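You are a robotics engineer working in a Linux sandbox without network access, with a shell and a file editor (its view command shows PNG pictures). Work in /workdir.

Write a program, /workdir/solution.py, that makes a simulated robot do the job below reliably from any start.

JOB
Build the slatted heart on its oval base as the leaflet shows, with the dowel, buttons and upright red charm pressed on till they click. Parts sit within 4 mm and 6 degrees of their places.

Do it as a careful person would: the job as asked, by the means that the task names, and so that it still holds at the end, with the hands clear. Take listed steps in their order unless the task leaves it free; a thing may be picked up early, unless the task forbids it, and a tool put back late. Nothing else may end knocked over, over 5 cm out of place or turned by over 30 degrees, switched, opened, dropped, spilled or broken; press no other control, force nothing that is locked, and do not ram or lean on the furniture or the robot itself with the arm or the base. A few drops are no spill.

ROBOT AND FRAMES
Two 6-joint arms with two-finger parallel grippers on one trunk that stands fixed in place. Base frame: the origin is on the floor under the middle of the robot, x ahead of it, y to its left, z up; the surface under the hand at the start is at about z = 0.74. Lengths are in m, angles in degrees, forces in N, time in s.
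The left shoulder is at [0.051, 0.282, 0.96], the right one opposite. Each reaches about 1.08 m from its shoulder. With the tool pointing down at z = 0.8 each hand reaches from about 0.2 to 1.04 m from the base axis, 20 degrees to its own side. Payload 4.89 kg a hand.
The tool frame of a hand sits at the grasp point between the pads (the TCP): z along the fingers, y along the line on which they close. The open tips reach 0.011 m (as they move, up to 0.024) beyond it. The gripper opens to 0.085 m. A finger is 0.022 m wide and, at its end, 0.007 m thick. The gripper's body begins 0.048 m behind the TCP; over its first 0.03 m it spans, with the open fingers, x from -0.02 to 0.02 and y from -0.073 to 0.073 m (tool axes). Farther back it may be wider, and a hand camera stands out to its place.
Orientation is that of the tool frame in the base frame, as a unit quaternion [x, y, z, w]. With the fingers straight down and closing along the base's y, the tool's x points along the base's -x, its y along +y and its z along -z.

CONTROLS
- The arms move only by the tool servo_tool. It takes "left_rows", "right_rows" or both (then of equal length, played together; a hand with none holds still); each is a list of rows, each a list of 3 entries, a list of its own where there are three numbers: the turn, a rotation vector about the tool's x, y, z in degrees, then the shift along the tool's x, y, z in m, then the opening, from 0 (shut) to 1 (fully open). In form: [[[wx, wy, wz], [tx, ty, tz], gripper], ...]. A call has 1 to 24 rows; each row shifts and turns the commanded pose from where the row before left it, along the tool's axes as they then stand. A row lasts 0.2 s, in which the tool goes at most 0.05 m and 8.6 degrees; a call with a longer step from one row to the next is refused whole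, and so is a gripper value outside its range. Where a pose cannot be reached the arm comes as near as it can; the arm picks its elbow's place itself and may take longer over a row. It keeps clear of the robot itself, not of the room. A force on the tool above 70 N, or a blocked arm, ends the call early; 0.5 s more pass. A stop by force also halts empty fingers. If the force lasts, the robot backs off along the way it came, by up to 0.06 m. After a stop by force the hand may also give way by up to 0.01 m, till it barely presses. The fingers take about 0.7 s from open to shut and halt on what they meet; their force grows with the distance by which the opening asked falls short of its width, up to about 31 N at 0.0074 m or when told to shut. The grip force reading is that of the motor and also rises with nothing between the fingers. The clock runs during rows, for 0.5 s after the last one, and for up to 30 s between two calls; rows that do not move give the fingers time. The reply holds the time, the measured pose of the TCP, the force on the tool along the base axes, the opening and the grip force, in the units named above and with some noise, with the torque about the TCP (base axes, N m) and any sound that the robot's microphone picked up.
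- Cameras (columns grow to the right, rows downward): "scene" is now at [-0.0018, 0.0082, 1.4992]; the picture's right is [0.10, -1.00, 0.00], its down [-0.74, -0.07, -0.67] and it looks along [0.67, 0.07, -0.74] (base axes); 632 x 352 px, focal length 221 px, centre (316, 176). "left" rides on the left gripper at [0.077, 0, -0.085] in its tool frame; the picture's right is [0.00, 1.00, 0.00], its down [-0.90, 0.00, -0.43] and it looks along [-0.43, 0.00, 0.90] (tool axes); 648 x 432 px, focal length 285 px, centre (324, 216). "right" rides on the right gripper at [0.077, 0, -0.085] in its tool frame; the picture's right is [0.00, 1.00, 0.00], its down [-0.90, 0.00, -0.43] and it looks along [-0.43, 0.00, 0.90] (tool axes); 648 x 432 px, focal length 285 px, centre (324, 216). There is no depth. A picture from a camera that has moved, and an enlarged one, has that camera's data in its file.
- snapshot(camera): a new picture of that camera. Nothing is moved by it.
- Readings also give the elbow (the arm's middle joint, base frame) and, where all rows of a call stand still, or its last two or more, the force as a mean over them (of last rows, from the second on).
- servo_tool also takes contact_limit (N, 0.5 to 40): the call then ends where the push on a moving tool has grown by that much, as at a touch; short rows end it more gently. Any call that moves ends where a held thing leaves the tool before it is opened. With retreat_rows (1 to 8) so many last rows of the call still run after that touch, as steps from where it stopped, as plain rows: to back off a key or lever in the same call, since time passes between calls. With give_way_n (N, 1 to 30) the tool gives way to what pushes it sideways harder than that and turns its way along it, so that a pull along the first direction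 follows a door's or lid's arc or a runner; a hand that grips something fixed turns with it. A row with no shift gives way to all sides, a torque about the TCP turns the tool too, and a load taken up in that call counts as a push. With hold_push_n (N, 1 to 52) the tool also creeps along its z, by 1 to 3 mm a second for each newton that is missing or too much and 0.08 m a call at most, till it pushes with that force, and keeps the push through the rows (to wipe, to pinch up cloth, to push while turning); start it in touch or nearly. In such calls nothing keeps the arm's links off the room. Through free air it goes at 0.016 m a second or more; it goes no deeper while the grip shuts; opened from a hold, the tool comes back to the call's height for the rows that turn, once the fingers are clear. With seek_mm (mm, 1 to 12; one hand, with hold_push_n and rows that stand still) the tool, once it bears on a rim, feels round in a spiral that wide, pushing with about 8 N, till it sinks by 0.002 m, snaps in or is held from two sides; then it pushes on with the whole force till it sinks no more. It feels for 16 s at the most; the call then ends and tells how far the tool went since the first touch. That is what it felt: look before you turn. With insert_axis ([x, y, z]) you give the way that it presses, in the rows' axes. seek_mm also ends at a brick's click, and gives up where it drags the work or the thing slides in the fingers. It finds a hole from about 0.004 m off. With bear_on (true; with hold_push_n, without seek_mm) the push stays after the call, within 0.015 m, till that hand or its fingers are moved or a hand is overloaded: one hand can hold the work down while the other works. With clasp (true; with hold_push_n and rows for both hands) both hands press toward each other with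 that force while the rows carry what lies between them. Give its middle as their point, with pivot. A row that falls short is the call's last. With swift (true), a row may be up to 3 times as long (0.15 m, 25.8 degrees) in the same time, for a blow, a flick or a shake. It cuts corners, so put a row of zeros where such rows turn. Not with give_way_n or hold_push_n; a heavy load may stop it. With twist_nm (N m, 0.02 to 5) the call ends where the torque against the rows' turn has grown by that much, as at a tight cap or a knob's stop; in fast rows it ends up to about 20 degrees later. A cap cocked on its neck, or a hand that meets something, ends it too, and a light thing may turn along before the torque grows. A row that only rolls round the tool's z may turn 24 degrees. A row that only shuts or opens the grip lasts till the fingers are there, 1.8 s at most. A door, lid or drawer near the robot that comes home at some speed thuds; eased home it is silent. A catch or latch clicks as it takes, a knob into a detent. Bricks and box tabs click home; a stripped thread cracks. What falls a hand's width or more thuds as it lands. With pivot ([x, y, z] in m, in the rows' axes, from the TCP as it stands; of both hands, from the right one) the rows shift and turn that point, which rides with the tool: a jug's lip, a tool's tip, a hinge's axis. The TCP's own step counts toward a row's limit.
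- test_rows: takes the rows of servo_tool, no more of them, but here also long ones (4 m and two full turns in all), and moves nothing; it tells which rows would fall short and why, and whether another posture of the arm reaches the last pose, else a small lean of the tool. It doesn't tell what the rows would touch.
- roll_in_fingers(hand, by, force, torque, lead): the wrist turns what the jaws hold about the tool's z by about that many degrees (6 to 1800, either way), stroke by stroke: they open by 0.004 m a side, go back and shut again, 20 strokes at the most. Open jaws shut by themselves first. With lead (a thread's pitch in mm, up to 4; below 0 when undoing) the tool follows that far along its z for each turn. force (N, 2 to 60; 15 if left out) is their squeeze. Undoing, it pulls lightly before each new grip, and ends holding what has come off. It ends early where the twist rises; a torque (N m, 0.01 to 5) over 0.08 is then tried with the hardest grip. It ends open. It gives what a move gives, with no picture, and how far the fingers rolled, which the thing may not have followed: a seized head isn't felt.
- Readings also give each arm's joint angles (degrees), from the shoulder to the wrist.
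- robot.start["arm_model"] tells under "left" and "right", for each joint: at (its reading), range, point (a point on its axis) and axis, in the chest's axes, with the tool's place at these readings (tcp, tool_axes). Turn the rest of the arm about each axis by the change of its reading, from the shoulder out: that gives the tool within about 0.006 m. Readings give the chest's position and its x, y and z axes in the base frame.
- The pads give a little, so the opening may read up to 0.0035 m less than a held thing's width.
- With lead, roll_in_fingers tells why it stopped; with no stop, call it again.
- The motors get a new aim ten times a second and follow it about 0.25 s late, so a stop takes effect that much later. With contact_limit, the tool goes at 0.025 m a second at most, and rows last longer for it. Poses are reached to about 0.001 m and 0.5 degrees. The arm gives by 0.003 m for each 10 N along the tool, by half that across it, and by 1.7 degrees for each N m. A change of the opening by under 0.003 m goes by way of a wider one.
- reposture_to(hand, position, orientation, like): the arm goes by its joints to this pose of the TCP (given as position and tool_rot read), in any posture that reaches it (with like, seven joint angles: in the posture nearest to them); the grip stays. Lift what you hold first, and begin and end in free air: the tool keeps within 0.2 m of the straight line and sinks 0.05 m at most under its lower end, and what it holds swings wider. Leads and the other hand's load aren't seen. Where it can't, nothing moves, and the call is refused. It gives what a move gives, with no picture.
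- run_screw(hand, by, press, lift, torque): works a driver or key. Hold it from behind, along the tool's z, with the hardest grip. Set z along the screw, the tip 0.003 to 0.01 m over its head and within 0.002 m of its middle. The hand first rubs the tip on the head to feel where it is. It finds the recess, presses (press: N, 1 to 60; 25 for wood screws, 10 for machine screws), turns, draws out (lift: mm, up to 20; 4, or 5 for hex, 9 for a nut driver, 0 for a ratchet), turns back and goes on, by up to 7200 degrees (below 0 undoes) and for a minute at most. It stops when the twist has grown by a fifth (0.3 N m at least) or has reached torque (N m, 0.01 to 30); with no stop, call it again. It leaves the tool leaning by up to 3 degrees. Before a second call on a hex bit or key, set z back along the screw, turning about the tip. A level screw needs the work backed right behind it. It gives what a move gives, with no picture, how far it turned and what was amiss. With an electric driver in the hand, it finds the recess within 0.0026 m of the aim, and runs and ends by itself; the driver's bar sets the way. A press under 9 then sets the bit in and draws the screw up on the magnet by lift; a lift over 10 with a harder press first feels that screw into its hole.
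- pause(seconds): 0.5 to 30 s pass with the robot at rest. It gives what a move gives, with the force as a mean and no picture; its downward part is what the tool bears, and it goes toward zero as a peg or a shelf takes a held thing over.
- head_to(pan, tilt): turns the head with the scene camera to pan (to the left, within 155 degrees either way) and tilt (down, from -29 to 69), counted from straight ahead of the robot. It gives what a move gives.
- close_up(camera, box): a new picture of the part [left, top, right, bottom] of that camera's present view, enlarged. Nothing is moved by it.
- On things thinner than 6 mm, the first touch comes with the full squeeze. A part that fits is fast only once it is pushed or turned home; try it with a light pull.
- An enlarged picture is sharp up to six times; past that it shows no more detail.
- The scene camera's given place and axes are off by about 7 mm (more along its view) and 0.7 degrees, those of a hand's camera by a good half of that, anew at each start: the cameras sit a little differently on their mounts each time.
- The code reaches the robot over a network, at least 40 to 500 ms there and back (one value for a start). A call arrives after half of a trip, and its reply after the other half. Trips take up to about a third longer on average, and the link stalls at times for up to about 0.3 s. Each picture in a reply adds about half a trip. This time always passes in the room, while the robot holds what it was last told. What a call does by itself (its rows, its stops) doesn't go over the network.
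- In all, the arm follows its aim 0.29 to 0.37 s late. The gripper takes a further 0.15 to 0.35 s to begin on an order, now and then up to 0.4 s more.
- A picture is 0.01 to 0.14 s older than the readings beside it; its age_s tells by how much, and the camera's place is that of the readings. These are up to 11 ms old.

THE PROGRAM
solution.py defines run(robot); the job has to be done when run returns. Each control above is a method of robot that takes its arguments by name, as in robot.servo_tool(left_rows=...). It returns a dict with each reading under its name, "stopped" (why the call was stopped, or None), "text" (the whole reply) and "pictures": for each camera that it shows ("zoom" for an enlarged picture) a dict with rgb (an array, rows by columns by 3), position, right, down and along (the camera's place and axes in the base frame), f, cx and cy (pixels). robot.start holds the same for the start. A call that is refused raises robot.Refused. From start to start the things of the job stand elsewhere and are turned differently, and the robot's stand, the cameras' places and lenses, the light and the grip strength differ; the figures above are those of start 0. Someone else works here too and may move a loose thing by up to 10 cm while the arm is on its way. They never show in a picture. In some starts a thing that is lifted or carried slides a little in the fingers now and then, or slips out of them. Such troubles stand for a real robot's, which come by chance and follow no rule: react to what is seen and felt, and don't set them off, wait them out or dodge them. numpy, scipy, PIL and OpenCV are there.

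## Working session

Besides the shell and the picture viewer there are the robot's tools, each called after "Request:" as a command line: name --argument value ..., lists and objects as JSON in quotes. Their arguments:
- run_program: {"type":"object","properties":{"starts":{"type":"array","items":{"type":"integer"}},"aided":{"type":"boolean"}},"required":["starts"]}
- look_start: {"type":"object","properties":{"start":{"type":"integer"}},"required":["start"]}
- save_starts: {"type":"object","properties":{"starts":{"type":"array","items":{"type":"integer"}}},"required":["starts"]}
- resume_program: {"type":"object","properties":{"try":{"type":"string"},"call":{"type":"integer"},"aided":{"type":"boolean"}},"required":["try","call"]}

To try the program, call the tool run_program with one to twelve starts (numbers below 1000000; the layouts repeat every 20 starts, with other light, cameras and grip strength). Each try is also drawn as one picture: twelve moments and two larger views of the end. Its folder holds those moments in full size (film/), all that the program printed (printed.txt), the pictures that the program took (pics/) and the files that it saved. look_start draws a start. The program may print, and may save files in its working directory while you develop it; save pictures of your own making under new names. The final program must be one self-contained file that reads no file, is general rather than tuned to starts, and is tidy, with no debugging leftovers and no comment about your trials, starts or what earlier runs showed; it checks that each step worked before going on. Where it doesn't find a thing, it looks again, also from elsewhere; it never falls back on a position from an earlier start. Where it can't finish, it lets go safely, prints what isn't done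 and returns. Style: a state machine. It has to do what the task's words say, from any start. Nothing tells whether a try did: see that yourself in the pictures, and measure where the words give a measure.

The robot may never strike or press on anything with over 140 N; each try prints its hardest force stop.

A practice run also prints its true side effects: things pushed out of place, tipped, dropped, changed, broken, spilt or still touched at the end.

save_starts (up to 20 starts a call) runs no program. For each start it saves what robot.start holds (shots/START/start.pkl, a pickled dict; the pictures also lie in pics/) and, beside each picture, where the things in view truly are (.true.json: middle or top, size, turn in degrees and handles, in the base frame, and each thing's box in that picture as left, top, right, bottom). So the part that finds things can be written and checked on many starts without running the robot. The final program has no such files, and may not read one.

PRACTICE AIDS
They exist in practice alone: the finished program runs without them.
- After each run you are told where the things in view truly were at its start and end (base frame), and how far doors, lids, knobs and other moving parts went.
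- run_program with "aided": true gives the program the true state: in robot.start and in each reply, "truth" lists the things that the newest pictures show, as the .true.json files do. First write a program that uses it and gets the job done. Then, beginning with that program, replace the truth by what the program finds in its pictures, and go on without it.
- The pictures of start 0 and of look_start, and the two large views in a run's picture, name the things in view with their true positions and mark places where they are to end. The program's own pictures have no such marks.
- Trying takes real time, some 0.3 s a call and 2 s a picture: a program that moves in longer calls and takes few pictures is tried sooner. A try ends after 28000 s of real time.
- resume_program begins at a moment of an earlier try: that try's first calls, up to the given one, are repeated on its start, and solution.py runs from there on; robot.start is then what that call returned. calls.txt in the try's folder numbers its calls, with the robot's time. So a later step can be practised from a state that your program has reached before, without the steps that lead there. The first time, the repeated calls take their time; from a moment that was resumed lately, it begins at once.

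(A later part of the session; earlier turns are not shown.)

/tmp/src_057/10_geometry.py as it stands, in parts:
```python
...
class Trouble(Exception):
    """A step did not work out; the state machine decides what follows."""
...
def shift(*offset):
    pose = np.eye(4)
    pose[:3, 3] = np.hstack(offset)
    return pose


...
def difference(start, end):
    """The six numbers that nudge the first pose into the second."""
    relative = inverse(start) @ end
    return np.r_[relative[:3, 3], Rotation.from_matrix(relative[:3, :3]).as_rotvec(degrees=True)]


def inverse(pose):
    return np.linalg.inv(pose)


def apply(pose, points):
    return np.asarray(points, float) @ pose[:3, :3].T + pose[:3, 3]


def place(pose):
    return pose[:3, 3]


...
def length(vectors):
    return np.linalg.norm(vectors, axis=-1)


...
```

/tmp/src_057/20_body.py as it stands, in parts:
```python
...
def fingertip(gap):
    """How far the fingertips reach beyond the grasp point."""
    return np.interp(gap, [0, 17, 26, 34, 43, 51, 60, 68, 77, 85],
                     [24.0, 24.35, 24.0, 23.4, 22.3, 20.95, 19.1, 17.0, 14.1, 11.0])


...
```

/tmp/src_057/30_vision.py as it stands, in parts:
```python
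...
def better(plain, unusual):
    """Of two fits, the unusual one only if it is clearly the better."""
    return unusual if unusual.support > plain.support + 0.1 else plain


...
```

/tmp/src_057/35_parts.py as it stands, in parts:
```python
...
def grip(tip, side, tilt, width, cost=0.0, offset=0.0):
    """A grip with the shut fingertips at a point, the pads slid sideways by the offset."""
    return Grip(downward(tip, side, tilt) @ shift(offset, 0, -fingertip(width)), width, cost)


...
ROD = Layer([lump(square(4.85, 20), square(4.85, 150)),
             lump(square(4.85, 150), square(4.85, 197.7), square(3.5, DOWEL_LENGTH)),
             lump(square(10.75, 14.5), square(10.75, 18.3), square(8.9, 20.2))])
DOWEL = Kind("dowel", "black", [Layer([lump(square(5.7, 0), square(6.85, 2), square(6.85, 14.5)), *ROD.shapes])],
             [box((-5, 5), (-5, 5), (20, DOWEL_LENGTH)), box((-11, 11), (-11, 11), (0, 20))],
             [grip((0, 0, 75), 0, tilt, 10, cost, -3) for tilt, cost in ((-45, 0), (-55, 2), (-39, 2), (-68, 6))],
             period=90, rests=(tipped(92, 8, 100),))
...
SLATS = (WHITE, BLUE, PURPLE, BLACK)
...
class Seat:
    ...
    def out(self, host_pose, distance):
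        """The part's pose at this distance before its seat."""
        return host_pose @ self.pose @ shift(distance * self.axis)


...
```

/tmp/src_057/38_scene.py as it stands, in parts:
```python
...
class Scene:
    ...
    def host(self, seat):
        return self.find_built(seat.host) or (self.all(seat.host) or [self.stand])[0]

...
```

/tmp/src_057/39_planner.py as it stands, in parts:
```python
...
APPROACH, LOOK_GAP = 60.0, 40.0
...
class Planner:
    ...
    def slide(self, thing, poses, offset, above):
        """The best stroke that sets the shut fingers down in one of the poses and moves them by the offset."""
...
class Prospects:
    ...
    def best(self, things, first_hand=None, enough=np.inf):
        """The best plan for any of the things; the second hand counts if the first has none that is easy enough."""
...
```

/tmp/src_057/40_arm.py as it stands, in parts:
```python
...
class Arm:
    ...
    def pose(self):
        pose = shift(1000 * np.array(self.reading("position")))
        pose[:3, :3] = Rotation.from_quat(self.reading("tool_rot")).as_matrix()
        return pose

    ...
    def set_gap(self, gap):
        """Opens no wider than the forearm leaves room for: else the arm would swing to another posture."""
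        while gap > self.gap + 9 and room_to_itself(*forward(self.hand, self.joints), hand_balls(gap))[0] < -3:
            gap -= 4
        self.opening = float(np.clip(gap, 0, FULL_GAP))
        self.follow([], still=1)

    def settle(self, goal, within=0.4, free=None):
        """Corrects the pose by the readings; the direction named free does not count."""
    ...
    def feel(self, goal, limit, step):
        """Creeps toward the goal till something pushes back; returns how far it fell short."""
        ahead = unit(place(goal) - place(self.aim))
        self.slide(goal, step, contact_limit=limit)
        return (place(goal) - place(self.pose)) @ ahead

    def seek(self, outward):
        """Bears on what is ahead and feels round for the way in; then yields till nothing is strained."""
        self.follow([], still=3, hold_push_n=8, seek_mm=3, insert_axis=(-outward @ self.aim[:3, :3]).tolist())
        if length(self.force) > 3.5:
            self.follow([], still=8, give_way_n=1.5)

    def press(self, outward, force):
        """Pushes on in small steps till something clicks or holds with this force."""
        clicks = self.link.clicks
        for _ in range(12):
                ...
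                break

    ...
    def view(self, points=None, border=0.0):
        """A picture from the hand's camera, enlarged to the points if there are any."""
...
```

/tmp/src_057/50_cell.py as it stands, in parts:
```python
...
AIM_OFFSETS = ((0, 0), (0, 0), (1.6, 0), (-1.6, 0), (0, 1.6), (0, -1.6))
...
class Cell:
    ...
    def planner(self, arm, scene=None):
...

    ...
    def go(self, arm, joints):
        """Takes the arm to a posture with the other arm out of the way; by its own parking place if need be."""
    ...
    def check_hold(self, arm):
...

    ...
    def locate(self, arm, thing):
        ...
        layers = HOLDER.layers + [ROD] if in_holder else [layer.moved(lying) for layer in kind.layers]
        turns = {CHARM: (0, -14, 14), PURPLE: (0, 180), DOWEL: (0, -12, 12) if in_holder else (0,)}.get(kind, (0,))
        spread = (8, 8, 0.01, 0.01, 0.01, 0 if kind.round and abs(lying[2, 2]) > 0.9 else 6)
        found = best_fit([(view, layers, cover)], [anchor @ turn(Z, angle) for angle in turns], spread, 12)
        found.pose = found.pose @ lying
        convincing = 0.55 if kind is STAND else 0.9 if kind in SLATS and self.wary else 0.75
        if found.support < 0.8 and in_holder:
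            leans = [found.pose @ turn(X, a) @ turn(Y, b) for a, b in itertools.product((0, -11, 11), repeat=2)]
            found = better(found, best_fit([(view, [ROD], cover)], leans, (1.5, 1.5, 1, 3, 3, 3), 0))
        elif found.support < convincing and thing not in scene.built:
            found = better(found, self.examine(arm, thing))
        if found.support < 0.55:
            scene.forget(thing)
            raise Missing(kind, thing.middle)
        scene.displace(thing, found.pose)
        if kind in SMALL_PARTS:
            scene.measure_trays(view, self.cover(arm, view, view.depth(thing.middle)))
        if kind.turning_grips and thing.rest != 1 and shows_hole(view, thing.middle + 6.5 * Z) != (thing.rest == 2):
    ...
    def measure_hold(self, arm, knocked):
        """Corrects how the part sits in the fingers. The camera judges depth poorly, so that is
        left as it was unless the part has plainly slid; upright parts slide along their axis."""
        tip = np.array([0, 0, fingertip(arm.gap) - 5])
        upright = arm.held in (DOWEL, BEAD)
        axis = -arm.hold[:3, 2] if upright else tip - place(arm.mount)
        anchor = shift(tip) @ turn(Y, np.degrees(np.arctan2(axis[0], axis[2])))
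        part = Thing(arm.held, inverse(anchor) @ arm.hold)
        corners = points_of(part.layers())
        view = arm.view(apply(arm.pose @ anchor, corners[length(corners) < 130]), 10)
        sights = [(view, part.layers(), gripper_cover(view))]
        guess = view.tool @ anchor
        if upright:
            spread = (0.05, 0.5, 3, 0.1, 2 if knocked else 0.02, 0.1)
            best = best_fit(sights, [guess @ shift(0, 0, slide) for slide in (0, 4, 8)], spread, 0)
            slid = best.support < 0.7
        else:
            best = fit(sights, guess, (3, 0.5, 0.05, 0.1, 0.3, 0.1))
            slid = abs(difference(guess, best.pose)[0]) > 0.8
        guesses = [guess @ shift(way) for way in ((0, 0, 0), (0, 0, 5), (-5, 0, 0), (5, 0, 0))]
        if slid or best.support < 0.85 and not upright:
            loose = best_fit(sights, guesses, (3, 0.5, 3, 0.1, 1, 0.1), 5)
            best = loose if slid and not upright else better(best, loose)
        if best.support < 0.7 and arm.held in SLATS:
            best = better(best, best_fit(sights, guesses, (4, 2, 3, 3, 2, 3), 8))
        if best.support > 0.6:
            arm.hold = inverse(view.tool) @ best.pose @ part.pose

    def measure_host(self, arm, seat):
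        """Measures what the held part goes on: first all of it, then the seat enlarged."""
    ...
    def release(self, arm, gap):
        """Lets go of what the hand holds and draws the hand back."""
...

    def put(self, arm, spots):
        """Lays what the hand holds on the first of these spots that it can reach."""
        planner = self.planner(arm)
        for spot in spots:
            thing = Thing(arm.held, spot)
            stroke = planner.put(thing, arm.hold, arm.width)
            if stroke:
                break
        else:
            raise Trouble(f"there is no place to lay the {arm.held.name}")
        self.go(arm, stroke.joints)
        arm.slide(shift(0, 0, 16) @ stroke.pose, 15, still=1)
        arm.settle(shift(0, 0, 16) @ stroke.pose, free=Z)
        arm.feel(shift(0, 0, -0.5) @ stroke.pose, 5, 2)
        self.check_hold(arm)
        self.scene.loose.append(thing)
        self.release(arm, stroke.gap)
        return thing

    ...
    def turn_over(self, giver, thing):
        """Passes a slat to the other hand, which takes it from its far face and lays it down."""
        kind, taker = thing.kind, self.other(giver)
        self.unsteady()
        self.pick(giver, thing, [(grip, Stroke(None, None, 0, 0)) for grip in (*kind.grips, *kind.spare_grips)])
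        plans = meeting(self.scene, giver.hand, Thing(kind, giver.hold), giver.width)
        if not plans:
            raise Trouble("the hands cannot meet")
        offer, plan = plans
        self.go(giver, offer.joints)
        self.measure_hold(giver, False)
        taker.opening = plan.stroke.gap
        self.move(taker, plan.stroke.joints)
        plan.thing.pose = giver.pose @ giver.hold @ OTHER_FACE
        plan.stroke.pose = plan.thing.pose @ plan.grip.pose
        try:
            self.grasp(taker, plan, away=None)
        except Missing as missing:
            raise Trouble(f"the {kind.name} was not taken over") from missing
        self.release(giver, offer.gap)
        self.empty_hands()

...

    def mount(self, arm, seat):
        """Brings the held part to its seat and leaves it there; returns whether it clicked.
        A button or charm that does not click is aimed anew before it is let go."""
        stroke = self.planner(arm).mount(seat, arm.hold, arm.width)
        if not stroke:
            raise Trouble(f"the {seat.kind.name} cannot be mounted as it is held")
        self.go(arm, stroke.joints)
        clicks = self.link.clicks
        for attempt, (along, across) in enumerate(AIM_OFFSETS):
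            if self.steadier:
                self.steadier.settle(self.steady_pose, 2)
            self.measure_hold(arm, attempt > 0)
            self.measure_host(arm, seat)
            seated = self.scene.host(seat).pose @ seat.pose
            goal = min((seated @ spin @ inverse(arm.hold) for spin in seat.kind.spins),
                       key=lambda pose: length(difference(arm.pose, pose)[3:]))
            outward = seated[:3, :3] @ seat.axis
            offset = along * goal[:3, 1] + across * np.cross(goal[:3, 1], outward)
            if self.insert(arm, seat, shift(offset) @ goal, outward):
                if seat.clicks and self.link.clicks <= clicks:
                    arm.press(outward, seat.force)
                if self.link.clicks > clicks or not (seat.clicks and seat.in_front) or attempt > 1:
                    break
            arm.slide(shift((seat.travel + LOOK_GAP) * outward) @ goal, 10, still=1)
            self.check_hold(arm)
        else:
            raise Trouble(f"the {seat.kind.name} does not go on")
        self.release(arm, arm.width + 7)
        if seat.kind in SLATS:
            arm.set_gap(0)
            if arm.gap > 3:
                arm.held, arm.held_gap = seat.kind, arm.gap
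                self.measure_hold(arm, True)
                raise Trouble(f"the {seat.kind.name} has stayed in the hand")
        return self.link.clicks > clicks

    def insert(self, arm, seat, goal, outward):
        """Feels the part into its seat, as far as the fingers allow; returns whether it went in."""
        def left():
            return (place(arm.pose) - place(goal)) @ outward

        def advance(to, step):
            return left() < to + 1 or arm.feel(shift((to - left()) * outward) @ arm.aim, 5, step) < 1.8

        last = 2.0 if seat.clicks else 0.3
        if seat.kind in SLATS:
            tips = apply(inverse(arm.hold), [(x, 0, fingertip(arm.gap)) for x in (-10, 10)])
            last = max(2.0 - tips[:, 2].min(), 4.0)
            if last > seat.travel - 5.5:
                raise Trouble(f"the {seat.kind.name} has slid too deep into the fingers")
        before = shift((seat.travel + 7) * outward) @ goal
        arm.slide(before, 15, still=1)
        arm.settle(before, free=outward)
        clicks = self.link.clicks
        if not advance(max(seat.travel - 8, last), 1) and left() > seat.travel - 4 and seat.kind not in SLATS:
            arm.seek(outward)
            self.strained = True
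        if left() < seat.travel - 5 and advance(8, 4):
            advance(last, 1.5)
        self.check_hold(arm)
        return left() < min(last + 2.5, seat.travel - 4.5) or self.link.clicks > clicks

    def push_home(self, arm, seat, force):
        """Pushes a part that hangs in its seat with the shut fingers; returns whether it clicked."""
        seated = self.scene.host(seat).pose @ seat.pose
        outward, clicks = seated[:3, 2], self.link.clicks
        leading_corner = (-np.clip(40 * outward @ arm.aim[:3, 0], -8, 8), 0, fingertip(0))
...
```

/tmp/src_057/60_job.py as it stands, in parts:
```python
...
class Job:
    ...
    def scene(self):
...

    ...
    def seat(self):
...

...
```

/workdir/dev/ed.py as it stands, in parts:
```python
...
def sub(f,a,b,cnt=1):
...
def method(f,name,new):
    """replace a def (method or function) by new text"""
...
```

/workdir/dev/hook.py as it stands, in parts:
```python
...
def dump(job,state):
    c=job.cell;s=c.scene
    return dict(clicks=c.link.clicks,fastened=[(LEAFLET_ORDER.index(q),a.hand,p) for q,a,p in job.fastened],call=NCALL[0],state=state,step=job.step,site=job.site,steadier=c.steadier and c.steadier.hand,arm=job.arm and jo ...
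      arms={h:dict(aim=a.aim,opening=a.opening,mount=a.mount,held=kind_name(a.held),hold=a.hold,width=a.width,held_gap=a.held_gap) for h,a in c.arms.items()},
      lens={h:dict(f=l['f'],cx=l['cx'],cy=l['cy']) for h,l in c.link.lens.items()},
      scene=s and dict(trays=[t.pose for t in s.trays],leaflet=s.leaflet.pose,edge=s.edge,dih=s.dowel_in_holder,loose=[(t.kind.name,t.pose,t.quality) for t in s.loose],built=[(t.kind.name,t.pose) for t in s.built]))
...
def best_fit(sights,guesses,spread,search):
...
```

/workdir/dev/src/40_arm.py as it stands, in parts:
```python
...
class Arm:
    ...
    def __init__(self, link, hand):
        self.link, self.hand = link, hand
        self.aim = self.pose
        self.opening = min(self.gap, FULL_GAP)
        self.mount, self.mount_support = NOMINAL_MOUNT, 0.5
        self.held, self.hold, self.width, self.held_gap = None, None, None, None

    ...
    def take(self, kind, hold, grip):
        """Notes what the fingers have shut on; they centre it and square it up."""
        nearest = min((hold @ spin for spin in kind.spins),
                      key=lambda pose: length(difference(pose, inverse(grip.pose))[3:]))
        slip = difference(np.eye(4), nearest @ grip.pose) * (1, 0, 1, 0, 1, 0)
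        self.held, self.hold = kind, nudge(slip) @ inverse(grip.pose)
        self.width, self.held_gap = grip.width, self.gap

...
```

```bash
cd /workdir; grep -n "\.width" dev/src/*.py | grep -v "grip.width" ; cat > /tmp/e.py <<'E'
exec(open('/workdir/dev/ed.py').read())
method('50','mount','''    def mount(self, arm, seat):
        """Brings the held part to its seat and leaves it there; returns whether it clicked."""
        stroke = self.planner(arm).mount(seat, arm.hold, arm.grip.width)
        if not stroke:
            self.shunned.append(arm.grip)
            raise Trouble(f"the {seat.kind.name} cannot be mounted as it is held")
        self.go(arm, stroke.joints)
        clicks = self.link.clicks
        for attempt, (along, across) in enumerate(AIM_OFFSETS):
            if self.steadier:
                self.steadier.settle(self.steady_pose, 2)
            if self.measure_hold(arm, attempt > 0) < 0.8 and seat.kind is DOWEL and not self.wary:
                raise Trouble("the dowel has slid in the fingers")
            self.measure_host(arm, seat)
            seated = self.scene.host(seat).pose @ seat.pose
            goal = min((seated @ spin @ inverse(arm.hold) for spin in seat.kind.spins),
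                       key=lambda pose: length(difference(arm.pose, pose)[3:]))
            outward = seated[:3, :3] @ seat.axis
            offset = along * goal[:3, 1] + across * np.cross(goal[:3, 1], outward)
            if self.insert(arm, seat, shift(offset) @ goal, outward):
                break
            arm.slide(shift((seat.travel + LOOK_GAP) * outward) @ goal, 10, still=1)
            self.check_hold(arm)
        else:
            raise Trouble(f"the {seat.kind.name} does not go on")
        self.release(arm, arm.grip.width + 7)
        if seat.kind in SLATS:
            arm.set_gap(0)
            if arm.gap > 3:
                arm.held, arm.held_gap = seat.kind, arm.gap
                self.measure_hold(arm, True)
                raise Trouble(f"the {seat.kind.name} has stayed in the hand")
        return self.link.clicks > clicks
''')
method('50','insert','''    def insert(self, arm, seat, goal, outward):
        """Feels the part into its seat, as far as the fingers allow; returns whether it may be let go.
        A part that should click may be let go without only if it went on smoothly and the fingertips stop it."""
        def left():
            return (place(arm.pose) - place(goal)) @ outward

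        def advance(to, step):
            return left() < to + 1 or arm.feel(shift((to - left()) * outward) @ arm.aim, 5, step) < 1.8

        tips = apply(inverse(arm.hold), [(x, 0, fingertip(arm.gap)) for x in (-10, 10)])
        tips_ahead = -tips[:, 2].min() if seat.in_front else -np.inf
        if tips_ahead > (6.5 if seat.kind in SLATS else 3):
            raise Trouble(f"the {seat.kind.name} has slid too deep into the fingers")
        last = max(tips_ahead + 2, 4) if seat.kind in SLATS else 2 if seat.clicks else 0.3
        before, clicks = shift((seat.travel + 7) * outward) @ goal, self.link.clicks
        arm.slide(before, 5, still=1, contact_limit=6)
        arm.settle(before, free=outward)
        smooth = advance(max(seat.travel - 8, last), 1) or left() < seat.travel - 4
        if not smooth and seat.kind not in SLATS and self.link.clicks <= clicks:
            arm.seek(outward)
            self.strained = True
        if left() < seat.travel - 5 and advance(8, 4):
            advance(last, 1.5)
        self.check_hold(arm)
        is_on = left() < min(last + 2.5, seat.travel - 4.5)
        if is_on and seat.clicks and self.link.clicks <= clicks:
            arm.press(outward, seat.force)
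            is_on = smooth and tips_ahead > -0.5
        return is_on or self.link.clicks > clicks
''')
sub('50','''        left as it was unless the part has plainly slid; upright parts slide along their axis."""''','''        left as it was unless the part has plainly slid; upright parts slide along their axis.
        Returns how well the picture bears the result out."""''')
sub('50','''            arm.hold = inverse(view.tool) @ best.pose @ part.pose
''','''            arm.hold = inverse(view.tool) @ best.pose @ part.pose
        return best.support
''')
sub('50','for slide in (0, 4, 8)]','for slide in (0, 4, 8, 12, -4)]')
sub('50','''            found = better(found, best_fit([(view, [ROD], cover)], leans, (1.5, 1.5, 1, 3, 3, 3), 0))
''','''            leaning = best_fit([(view, [ROD], cover)], leans, (1.5, 1.5, 1, 3, 3, 3), 0)
            if found.support < 0.55 or leaning.pose[2, 2] < np.cos(np.radians(2)):
                found = better(found, leaning)
''')
sub('40','''self.held, self.hold, self.width, self.held_gap = None''','''self.held, self.hold, self.grip, self.held_gap = None''')
sub('40','''self.width, self.held_gap = grip.width, self.gap''','''self.grip, self.held_gap = grip, self.gap''')
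E
python3 /tmp/e.py; sed -i 's/arm\.width/arm.grip.width/g; s/giver\.width/giver.grip.width/g' dev/src/50_cell.py; sed -i 's/width=a.width,//' dev/hook.py; grep -n "\.width" dev/src/*.py | grep -v "grip.width"; cat dev/src/10_geometry.py | sed -n 1,123p
```

```text
dev/src/40_arm.py:14:        self.held, self.hold, self.width, self.held_gap = None, None, None, None
dev/src/50_cell.py:356:            stroke = planner.put(thing, arm.hold, arm.width)
dev/src/50_cell.py:400:        plans = meeting(self.scene, giver.hand, Thing(kind, giver.hold), giver.width)
dev/src/50_cell.py:458:        stroke = self.planner(arm).mount(seat, arm.hold, arm.width)
dev/src/50_cell.py:482:        self.release(arm, arm.width + 7)
"""Builds the slatted heart in the leaflet's order, as a state machine.

Lengths are in millimetres and angles in degrees; poses are 4 x 4 matrices.
"""
import copy
import enum
import itertools
from dataclasses import dataclass, field

import cv2
import numpy as np
from scipy.spatial.distance import cdist
from scipy.spatial.transform import Rotation

TABLE = 740.0
X, Y, Z = np.eye(3)


class Trouble(Exception):
    """A step did not work out; the state machine decides what follows."""


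# ------------------------------------------------------------------ geometry

def shift(*offset):
    pose = np.eye(4)
    pose[:3, 3] = np.hstack(offset)
    return pose


def turn(axis, degrees):
    pose = np.eye(4)
    pose[:3, :3] = Rotation.from_rotvec(np.radians(degrees) * axis).as_matrix()
    return pose


def nudge(step):
    """The pose for a shift followed by a rotation vector, six numbers."""
    return shift(step[:3]) @ turn(np.asarray(step[3:]), 1.0)


def difference(start, end):
    """The six numbers that nudge the first pose into the second."""
    relative = inverse(start) @ end
    return np.r_[relative[:3, 3], Rotation.from_matrix(relative[:3, :3]).as_rotvec(degrees=True)]


def inverse(pose):
    return np.linalg.inv(pose)


def apply(pose, points):
    return np.asarray(points, float) @ pose[:3, :3].T + pose[:3, 3]


def place(pose):
    return pose[:3, 3]


def heading(pose):
    return np.degrees(np.arctan2(pose[1, 0], pose[0, 0]))


def length(vectors):
    return np.linalg.norm(vectors, axis=-1)


def unit(vectors):
    return vectors / np.maximum(length(vectors), 1e-9)[..., None]


def wrap(angle, period=360.0):
    return (angle + period / 2) % period - period / 2


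def flat(x, y, z, yaw=0.0):
    return shift(x, y, z) @ turn(Z, yaw)


def downward(point, side, tilt):
    """A tool pose that points down, its camera toward the side and raised by the tilt."""
    return shift(point) @ turn(Z, side) @ turn(Y, -tilt) @ turn(X, 180)


def straight(start, end, step=45.0, swing=8.0):
    """Poses on the straight way between two poses, without the first."""
    way = difference(start, end)
    count = int(max(1, np.ceil(length(way[:3]) / step), np.ceil(length(way[3:]) / swing)))
    return [start @ nudge(way * k / count) for k in range(1, count + 1)]


@dataclass
class Box:
    """An obstacle: a box of these half sizes, grown all round by the rounding."""
    pose: np.ndarray
    half: tuple
    rounding: float = 0.0

    def moved(self, pose):
        return Box(pose @ self.pose, self.half, self.rounding)

    @property
    def top(self):
        return self.pose[2, 3] + np.abs(self.pose[2, :3]) @ self.half + self.rounding

    def distance(self, points):
        outside = np.abs((points - place(self.pose)) @ self.pose[:3, :3]) - self.half
        return length(np.maximum(outside, 0)) + np.minimum(outside.max(-1), 0) - self.rounding

    def balls(self):
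        """Balls (x, y, z, radius) along the box's edges."""
        ticks = [np.linspace(-h, h, 1 + int(np.ceil(h / 9))) for h in self.half]
        grid = np.array(list(itertools.product(*ticks)))
        on_edge = (np.abs(grid) > np.array(self.half) - 0.01).sum(1) >= 2
        return np.c_[apply(self.pose, grid[on_edge]), np.full(on_edge.sum(), self.rounding)]


def box(x, y, z, rounding=0.0):
    """A box from the ranges that it spans."""
    spans = np.array([x, y, z], float)
    return Box(shift(spans.mean(1)), tuple(np.ptp(spans, axis=1) / 2 - rounding), rounding)
```

```bash
cd /workdir && ls dev dev/src && wc -l dev/src/*.py && diff -r /tmp/src_057 dev/src
```

```text
dev:
ba1.py
ba2.py
build.sh
cal_ba.pkl
col1.py
d1.py
d2.py
det1.py
det2.py
det3.py
det4.py
e1.py
e10.py
e2.py
e3.py
e4.py
e5.py
e6.py
e7.py
e8.py
e9.py
ed.py
fin.sh
fing1.py
fing2.py
fing3.pkl
fing3.py
fing4.py
help.py
hook.py
inj1.py
inj2.py
inj3.py
kin.py
lg.sh
lib0.py
lib1.py
meas1.py
meas2.py
meas3.py
mont.py
mounts.pkl
ms.py
off.py
pf1.py
pf2.py
pf3.py
pfit.py
pl1.py
pl2.py
pl3.py
res.py
scenes.pkl
show.py
sl.py
sm.sh
src
sv.py
truth_table.py
vlib.py
x1.py
x2.py

dev/src:
10_geometry.py
20_body.py
25_shapes.py
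30_vision.py
35_parts.py
37_spotting.py
38_scene.py
39_planner.py
40_arm.py
50_cell.py
60_job.py
   123 dev/src/10_geometry.py
   243 dev/src/20_body.py
    91 dev/src/25_shapes.py
   240 dev/src/30_vision.py
   256 dev/src/35_parts.py
   140 dev/src/37_spotting.py
   167 dev/src/38_scene.py
   350 dev/src/39_planner.py
   203 dev/src/40_arm.py
   619 dev/src/50_cell.py
   259 dev/src/60_job.py
  2691 total
diff -r /tmp/src_057/40_arm.py dev/src/40_arm.py
14c14
<         self.held, self.hold, self.width, self.held_gap = None, None, None, None
---
>         self.held, self.hold, self.grip, self.held_gap = None, None, None, None
112c112
<         self.width, self.held_gap = grip.width, self.gap
---
>         self.grip, self.held_gap = grip, self.gap
diff -r /tmp/src_057/50_cell.py dev/src/50_cell.py
169c169,171
<             found = better(found, best_fit([(view, [ROD], cover)], leans, (1.5, 1.5, 1, 3, 3, 3), 0))
---
>             leaning = best_fit([(view, [ROD], cover)], leans, (1.5, 1.5, 1, 3, 3, 3), 0)
>             if found.support < 0.55 or leaning.pose[2, 2] < np.cos(np.radians(2)):
>                 found = better(found, leaning)
246c248,249
<         left as it was unless the part has plainly slid; upright parts slide along their axis."""
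---
>         left as it was unless the part has plainly slid; upright parts slide along their axis.
>         Returns how well the picture bears the result out."""
258c261
<             best = best_fit(sights, [guess @ shift(0, 0, slide) for slide in (0, 4, 8)], spread, 0)
---
>             best = best_fit(sights, [guess @ shift(0, 0, slide) for slide in (0, 4, 8, 12, -4)], spread, 0)
270a274
>         return best.support
356c360
<             stroke = planner.put(thing, arm.hold, arm.width)
---
>             stroke = planner.put(thing, arm.hold, arm.grip.width)
400c404
<         plans = meeting(self.scene, giver.hand, Thing(kind, giver.hold), giver.width)
---
>         plans = meeting(self.scene, giver.hand, Thing(kind, giver.hold), giver.grip.width)
456,458c460,461
<         """Brings the held part to its seat and leaves it there; returns whether it clicked.
<         A button or charm that does not click is aimed anew before it is let go."""
<         stroke = self.planner(arm).mount(seat, arm.hold, arm.width)
---
>         """Brings the held part to its seat and leaves it there; returns whether it clicked."""
>         stroke = self.planner(arm).mount(seat, arm.hold, arm.grip.width)
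459a463
>             self.shunned.append(arm.grip)
466c470,471
<             self.measure_hold(arm, attempt > 0)
---
>             if self.measure_hold(arm, attempt > 0) < 0.8 and seat.kind is DOWEL and not self.wary:
>                 raise Trouble("the dowel has slid in the fingers")
474,477c479
<                 if seat.clicks and self.link.clicks <= clicks:
<                     arm.press(outward, seat.force)
<                 if self.link.clicks > clicks or not (seat.clicks and seat.in_front) or attempt > 1:
<                     break
---
>                 break
482c484
<         self.release(arm, arm.width + 7)
---
>         self.release(arm, arm.grip.width + 7)
492c494,495
<         """Feels the part into its seat, as far as the fingers allow; returns whether it went in."""
---
>         """Feels the part into its seat, as far as the fingers allow; returns whether it may be let go.
>         A part that should click may be let go without only if it went on smoothly and the fingertips stop it."""
499,506c502,508
<         last = 2.0 if seat.clicks else 0.3
<         if seat.kind in SLATS:
<             tips = apply(inverse(arm.hold), [(x, 0, fingertip(arm.gap)) for x in (-10, 10)])
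<             last = max(2.0 - tips[:, 2].min(), 4.0)
<             if last > seat.travel - 5.5:
<                 raise Trouble(f"the {seat.kind.name} has slid too deep into the fingers")
<         before = shift((seat.travel + 7) * outward) @ goal
<         arm.slide(before, 15, still=1)
---
>         tips = apply(inverse(arm.hold), [(x, 0, fingertip(arm.gap)) for x in (-10, 10)])
>         tips_ahead = -tips[:, 2].min() if seat.in_front else -np.inf
>         if tips_ahead > (6.5 if seat.kind in SLATS else 3):
>             raise Trouble(f"the {seat.kind.name} has slid too deep into the fingers")
>         last = max(tips_ahead + 2, 4) if seat.kind in SLATS else 2 if seat.clicks else 0.3
>         before, clicks = shift((seat.travel + 7) * outward) @ goal, self.link.clicks
>         arm.slide(before, 5, still=1, contact_limit=6)
508,509c510,511
<         clicks = self.link.clicks
<         if not advance(max(seat.travel - 8, last), 1) and left() > seat.travel - 4 and seat.kind not in SLATS:
---
>         smooth = advance(max(seat.travel - 8, last), 1) or left() < seat.travel - 4
>         if not smooth and seat.kind not in SLATS and self.link.clicks <= clicks:
515c517,521
<         return left() < min(last + 2.5, seat.travel - 4.5) or self.link.clicks > clicks
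---
>         is_on = left() < min(last + 2.5, seat.travel - 4.5)
>         if is_on and seat.clicks and self.link.clicks <= clicks:
>             arm.press(outward, seat.force)
>             is_on = smooth and tips_ahead > -0.5
>         return is_on or self.link.clicks > clicks
```

```bash
cd /workdir && cat dev/src/50_cell.py | sed -n 1,330p
```

```text
# -------------------------------------------------------------------- skills

SURVEY_POSES = {hand: [downward((x, y, 1180), 180, tilt) for x, tilt in ((640, -8), (370, 0))]
                for hand, y in zip(HANDS, (200, -260))}
AIM_OFFSETS = ((0, 0), (0, 0), (1.6, 0), (-1.6, 0), (0, 1.6), (0, -1.6))
UNSEEN = box((150, 1400), (-800, 800), (TABLE, 1020))
LOOK_DIRECTIONS = [(side, tilt) for tilt in (0, -20, 20, -40) for side in (180, 135, 225, 90, 270)]


class Missing(Trouble):
    """A thing is not where it was last known to be."""

    def __init__(self, kind, point):
        super().__init__(f"the {kind.name} is not where it was")
        self.kind, self.point = kind, point


class NoWay(Trouble):
    """An arm cannot get to a posture."""


class Cell:
    """Both arms and what is known of the table, with the skills that the job is made of."""

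    def __init__(self, robot):
        self.link = Link(robot)
        self.arms = self.link.arms
        self.scene, self.steadier, self.steady_pose, self.strained = None, None, None, False
        self.shunned, self.searches, self.bumps, self.wary = [], 0, 0, False

    def other(self, arm):
        return self.arms[OTHER[arm.hand]]

    def free_arms(self, point):
        """The arms that do not steady the frame, the one on the point's side first."""
        arms = sorted(self.arms.values(), key=lambda arm: (arm.hand == "left") != (point[1] > 0))
        return [arm for arm in arms if arm is not self.steadier]

    def planner(self, arm, scene=None):
        other = self.other(arm)
        return Planner(scene or self.scene, arm.hand, other.balls() if other is self.steadier else None)

    # Getting about.

    def route(self, arm, joints, margin):
        """A free way to the posture. Nothing may pass between empty fingers; a load stays over the table if it can."""
        boxes = self.scene.obstacles() if self.scene else [UNSEEN]
        between_fingers = box((-9, 9), (-arm.gap / 2, arm.gap / 2), (-40, fingertip(arm.gap)))
        load = Thing(arm.held, arm.hold).boxes() if arm.held else [between_fingers]
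        space = Space(arm.hand, arm.gap, boxes, self.other(arm).balls(), load)
        if arm.held:
            ends = forward(arm.hand, [arm.joints, joints])[0][:, :3, 3]
            space.fence = (np.minimum((self.scene.edge + 70, self.scene.low[1], TABLE), ends.min(0) - 12),
                           np.maximum(np.r_[self.scene.high + (80, 0), TABLE + 340], ends.max(0) + 40))
            path = space.route(arm.joints, joints, margin)
            if path:
                return path
            space.fence = None
        return space.route(arm.joints, joints, margin)

    def move(self, arm, joints):
        """Takes the arm to a posture; where it stalls or has bumped into something, it gives a wider berth."""
        if not arm.held and abs(arm.gap - arm.opening) > 4:
            arm.set_gap(arm.opening)
        for margin in (14, 28, 38)[min(self.bumps, 2):]:
            if np.abs(arm.joints - joints).max() < 0.5:
                return
            path = self.route(arm, joints, margin) or self.route(arm, joints, 6)
            if path is None:
                raise NoWay(f"the {arm.hand} arm finds no free way")
            stopped = arm.travel(path)
            self.check_hold(arm)
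            if stopped != FELL_SHORT:
                break
        if stopped:
            self.bumps += 1
            raise Trouble(stopped)

    def park(self, arm):
        self.move(arm, PARKED[arm.hand])

    def go(self, arm, joints):
        """Takes the arm to a posture with the other arm out of the way; by its own parking place if need be."""
        if self.other(arm) is not self.steadier:
            self.park(self.other(arm))
        try:
            self.move(arm, joints)
        except NoWay:
            self.park(arm)
            self.move(arm, joints)

    def check_hold(self, arm):
        if arm.held and arm.gap < arm.held_gap - 4:
            lost, arm.held = Thing(arm.held, arm.pose @ arm.hold), None
            if lost.kind is STAND:
                self.scene.loose.append(Thing(STAND, flat(*place(lost.pose)[:2], TABLE, heading(lost.pose))))
            raise Missing(lost.kind, place(lost.pose))

    # Looking.

    def cover(self, arm, view, depth=np.inf, layers=()):
        """Where the arms, what the hand holds and these layers hide what lies at this depth."""
        balls = self.other(arm).balls()
        canvas = draw_balls(view, balls[view.depth(balls[:, :3]) < depth], gripper_cover(view))
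        layers = [*layers, *Thing(arm.held, view.tool @ arm.hold).layers()] if arm.held else layers
        if layers:
            canvas[cv2.dilate(draw(view, layers, np.eye(4))[0], np.ones((11, 11))) > 0] = 255
        return canvas

    def look(self, arm):
        view = arm.view()
        return view, self.cover(arm, view)

    def face(self, arm, point, distance, first=0):
        """Turns the hand's camera on a point from above; returns whether the arm could."""
        first %= len(LOOK_DIRECTIONS)
        joints = self.planner(arm).look_at(point, distance, LOOK_DIRECTIONS[first:] + LOOK_DIRECTIONS[:first])
        if joints is None:
            return False
        if not arm.held:
            arm.opening = FULL_GAP
        try:
            self.go(arm, joints)
        except NoWay:
            return False
        return True

    def search(self, kinds, near=None):
        """Looks over the table, from the given place outward, till no part of these kinds is lacking.
        A search that comes to nothing is followed by one from other directions."""
        scene = self.scene
        front, right, (back, left) = scene.edge + 40, scene.low[1], scene.high
        points = [np.array([x, y, TABLE]) for x in (back + 60, (front + back) / 2, front + 20)
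                  for y in np.linspace(right + 20, left - 40, 4)]
        if near is not None:
            points = sorted([np.r_[near[:2], TABLE], *points], key=lambda point: length(point - near))
        for point in points:
            if near is None and not any(map(scene.lacks, kinds)):
                return
            near = None
            for arm in self.free_arms(point)[::1 - 2 * (self.searches % 2)]:
                if self.face(arm, point, 380, 7 * self.searches):
                    scene.update(*self.look(arm))
                    break
        self.searches += 1

    def locate(self, arm, thing):
        """Measures a thing on the table from close by."""
        kind, scene = thing.kind, self.scene
        in_holder = kind is DOWEL and scene.dowel_in_holder
        anchor = flat(*place(thing.pose), heading(thing.pose))
        lying = np.eye(4) if in_holder else inverse(anchor) @ thing.pose
        corners = points_of(thing.layers())
        view = arm.view(corners[corners[:, 2] < TABLE + 100], 22 if kind in SMALL_PARTS else 16)
        nearer = [layer for other in scene.loose + scene.built for layer in other.layers()
                  if other is not thing and other.kind is not HOLDER and length((other.middle - thing.middle)[:2]) < 200]
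        nearer += [layer.moved(tray.pose) for tray in scene.trays for layer in TRAY_WALLS]
        nearer = [layer for layer in nearer if points_of([layer])[:, 2].max() > thing.middle[2]
                  and view.depth(points_of([layer])).min() > 15]
        cover = self.cover(arm, view, view.depth(thing.middle), nearer)
        layers = HOLDER.layers + [ROD] if in_holder else [layer.moved(lying) for layer in kind.layers]
        turns = {CHARM: (0, -14, 14), PURPLE: (0, 180), DOWEL: (0, -12, 12) if in_holder else (0,)}.get(kind, (0,))
        spread = (8, 8, 0.01, 0.01, 0.01, 0 if kind.round and abs(lying[2, 2]) > 0.9 else 6)
        found = best_fit([(view, layers, cover)], [anchor @ turn(Z, angle) for angle in turns], spread, 12)
        found.pose = found.pose @ lying
        convincing = 0.55 if kind is STAND else 0.9 if kind in SLATS and self.wary else 0.75
        if found.support < 0.8 and in_holder:
            leans = [found.pose @ turn(X, a) @ turn(Y, b) for a, b in itertools.product((0, -11, 11), repeat=2)]
            leaning = best_fit([(view, [ROD], cover)], leans, (1.5, 1.5, 1, 3, 3, 3), 0)
            if found.support < 0.55 or leaning.pose[2, 2] < np.cos(np.radians(2)):
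                found = better(found, leaning)
        elif found.support < convincing and thing not in scene.built:
            found = better(found, self.examine(arm, thing))
        if found.support < 0.55:
            scene.forget(thing)
            raise Missing(kind, thing.middle)
        scene.displace(thing, found.pose)
        if kind in SMALL_PARTS:
            scene.measure_trays(view, self.cover(arm, view, view.depth(thing.middle)))
        if kind.turning_grips and thing.rest != 1 and shows_hole(view, thing.middle + 6.5 * Z) != (thing.rest == 2):
            thing.pose = thing.pose @ shift(0, 0, 13) @ turn(Y, 180)

    def examine(self, arm, thing):
        """Finds from two pictures in which rest, how high and how aslant a thing has come to lie."""
        kind, looks, near = thing.kind, [], arm.aim
        for pose in (near @ shift(0, 0, -45), near):
            arm.slide(pose, 15, still=2)
            view = arm.view(points_of(thing.layers()), 22)
            looks.append((view, self.cover(arm, view, view.depth(thing.middle))))
        anchor = thing.pose @ inverse(kind.rests[thing.rest])
        level = self.scene.level(kind, thing.middle)
        slant = {BUTTON: 1, CHARM: 3, BEAD: 15}.get(kind, 8)
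        leans = [np.eye(4)] + [turn(axis, angle) for axis in (X, Y) for angle in (-20, 20) if kind in SLATS]
        fits = []
        for number, rest in enumerate(kind.rests):
            sights, faces = ([(view, [layer.moved(rest) for layer in layers], cover) for view, cover in looks]
                             for layers in (kind.layers, kind.face or kind.layers))
            yaws = kind.headings(number, 30) if kind in SMALL_PARTS else heading(anchor) + np.array([0, -8, 8, 180])
            rough = max((fit(sights, flat(*place(anchor)[:2], level, yaw), (8, 8, 3, slant / 3, slant / 3, 15), 12)
                         for yaw in yaws), key=lambda found: found.support)
            toward = place(looks[1][0].camera) - place(rough.pose)
            guesses = [shift(toward * rise / toward[2]) @ rough.pose @ lean for rise in (0, 7, 14, -7) for lean in leans]
            fits.append(best_fit(faces, guesses, (8, 8, 6, slant, slant, 10), 6))
            fits[-1].pose = fits[-1].pose @ rest
            sunk = level - points_of(Thing(kind, fits[-1].pose).layers())[:, 2].min()
            fits[-1].support -= 0.3 * (sunk > (10 if level > TABLE + 10 else 2.5))
        best = max(fits, key=lambda found: found.support)
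        for level in (level, self.scene.level(BUTTON, thing.middle)) if kind in SLATS else ():
            if best.pose[2, 2] > np.cos(np.radians(6)) and abs(best.pose[2, 3] - level) < 1.5:
                best.pose = flat(*place(best.pose)[:2], level, heading(best.pose))
        return best

    def lies_face_down(self, slat):
        """Whether the slat with the charm's peg plainly shows no peg at either end."""
        arm = next((arm for arm in self.free_arms(slat.middle) if self.face(arm, slat.middle, 300)), None)
        if arm is None:
            return False
        self.locate(arm, slat)
        view = arm.view(points_of(slat.layers()), 10)
        return all(is_plain(view, slat.pose, x) for x in (-CHARM_X, CHARM_X))

    def find_stand(self, arms):
        """Measures the stand from above with the first of the arms that can look there; returns that arm."""
        stand = self.scene.stand
        for arm, first in itertools.product(arms, (0, 0, 7)):
            if self.face(arm, place(stand.pose), 380, first):
                try:
                    self.locate(arm, stand)
                    return arm
                except Missing:
                    self.scene.spot_stand(*self.look(arm))
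        raise Trouble("the stand cannot be seen")

    def twist(self, arm):
        """How many degrees the frame is turned against the stand; None if that does not show."""
        frame = self.scene.find_built(FRAME)
        if not self.face(arm, place(frame.pose), 330):
            return None
        riders = self.scene.riders(frame)
        view = arm.view(points_of(self.scene.shown(riders, riders)), 15)
        layers = [layer.moved(inverse(frame.pose)) for thing in riders for layer in thing.layers()]
        square_on = self.scene.stand.pose @ FRAME_SEAT.pose
        found = best_fit([(view, layers, self.cover(arm, view, 330))], [square_on], (3, 0.5, 3, 0.5, 5, 0.5), 8)
        return abs(difference(square_on, found.pose)[4]) if found.support > 0.35 else None

    def measure_hold(self, arm, knocked):
        """Corrects how the part sits in the fingers. The camera judges depth poorly, so that is
        left as it was unless the part has plainly slid; upright parts slide along their axis.
        Returns how well the picture bears the result out."""
        tip = np.array([0, 0, fingertip(arm.gap) - 5])
        upright = arm.held in (DOWEL, BEAD)
        axis = -arm.hold[:3, 2] if upright else tip - place(arm.mount)
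        anchor = shift(tip) @ turn(Y, np.degrees(np.arctan2(axis[0], axis[2])))
        part = Thing(arm.held, inverse(anchor) @ arm.hold)
        corners = points_of(part.layers())
        view = arm.view(apply(arm.pose @ anchor, corners[length(corners) < 130]), 10)
        sights = [(view, part.layers(), gripper_cover(view))]
        guess = view.tool @ anchor
        if upright:
            spread = (0.05, 0.5, 3, 0.1, 2 if knocked else 0.02, 0.1)
            best = best_fit(sights, [guess @ shift(0, 0, slide) for slide in (0, 4, 8, 12, -4)], spread, 0)
            slid = best.support < 0.7
        else:
            best = fit(sights, guess, (3, 0.5, 0.05, 0.1, 0.3, 0.1))
            slid = abs(difference(guess, best.pose)[0]) > 0.8
        guesses = [guess @ shift(way) for way in ((0, 0, 0), (0, 0, 5), (-5, 0, 0), (5, 0, 0))]
        if slid or best.support < 0.85 and not upright:
            loose = best_fit(sights, guesses, (3, 0.5, 3, 0.1, 1, 0.1), 5)
            best = loose if slid and not upright else better(best, loose)
        if best.support < 0.7 and arm.held in SLATS:
            best = better(best, best_fit(sights, guesses, (4, 2, 3, 3, 2, 3), 8))
        if best.support > 0.6:
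            arm.hold = inverse(view.tool) @ best.pose @ part.pose
        return best.support

    def measure_host(self, arm, seat):
        """Measures what the held part goes on: first all of it, then the seat enlarged."""
        host = self.scene.host(seat)
        back = inverse(host.pose)
        riders = self.scene.riders(host)
        spread = (6, 0.5, 6, 0.5, 4, 0.5) if seat.in_front else (8, 8, 0.01, 0.1, 0.1, 5)
        if seat.kind is FRAME:
            spread = (8, 0.01, 2, 0.01, 0.01, 0.01)
        view = arm.view(points_of(self.scene.shown(riders, riders)), 10)
        cover = self.cover(arm, view, view.depth(place(host.pose)) - 30)
        layers = [layer.moved(back) for layer in self.scene.shown(riders, riders)]
        whole = best_fit([(view, layers, cover)], [host.pose], spread, 10)
        if whole.support < 0.45:
            raise Missing(host.kind, place(host.pose))
        if not seat.in_front:
            whole.pose[2, 3] = host.pose[2, 3]
        self.scene.displace(host, whole.pose)

        mouth = seat.out(host.pose, seat.travel)
        view = arm.view(apply(mouth, seat.contacts), 45 if seat.kind in SLATS else 25)
        cover = self.cover(arm, view, view.depth(place(host.pose)) - 30)
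        layers = [layer.moved(inverse(host.pose)) for layer in self.scene.shown(riders, [host])]
        close = fit([(view, layers, cover)], host.pose, (1, min(1, 2 * spread[1]), 0.01, 0.01, 0.01, 0.01), reach=1.2)
        if close.support > 0.4:
            self.scene.displace(host, close.pose)

    # Handling.

    def pick(self, arm, thing, options):
        """Takes a thing by one of the grips, which come with the strokes that are to follow."""
        planner = self.planner(arm)
        untried = [option for option in options if option[0] not in self.shunned]

        def plan_for(*choices, like=None):
            return next(filter(None, (planner.fetch(thing, choice, like) for choice in choices)), None)

        plan = plan_for(untried, options)
        for _ in range(3):
            if not plan:
                break
            arm.opening = plan.stroke.gap
            self.go(arm, plan.stroke.joints)
            self.locate(arm, thing)
            plan = plan_for([option for option in options if option[0] is plan.grip], untried, options, like=arm.joints)
            if plan and np.abs(plan.stroke.joints - arm.joints).max() < 17:
                return self.grasp(arm, plan)
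        raise Trouble(f"the {thing.kind.name} cannot be gripped like that where it lies")

    def grasp(self, arm, plan, away=Z):
        thing, goal, width = plan.thing, plan.stroke.pose, plan.grip.width
        ahead = goal @ shift(0, 0, -APPROACH)
        arm.opening = plan.stroke.gap
        arm.slide(ahead)
        near = goal @ shift(0, 0, -min(width, 30) - 4)
        arm.slide(near, 15, still=1)
```

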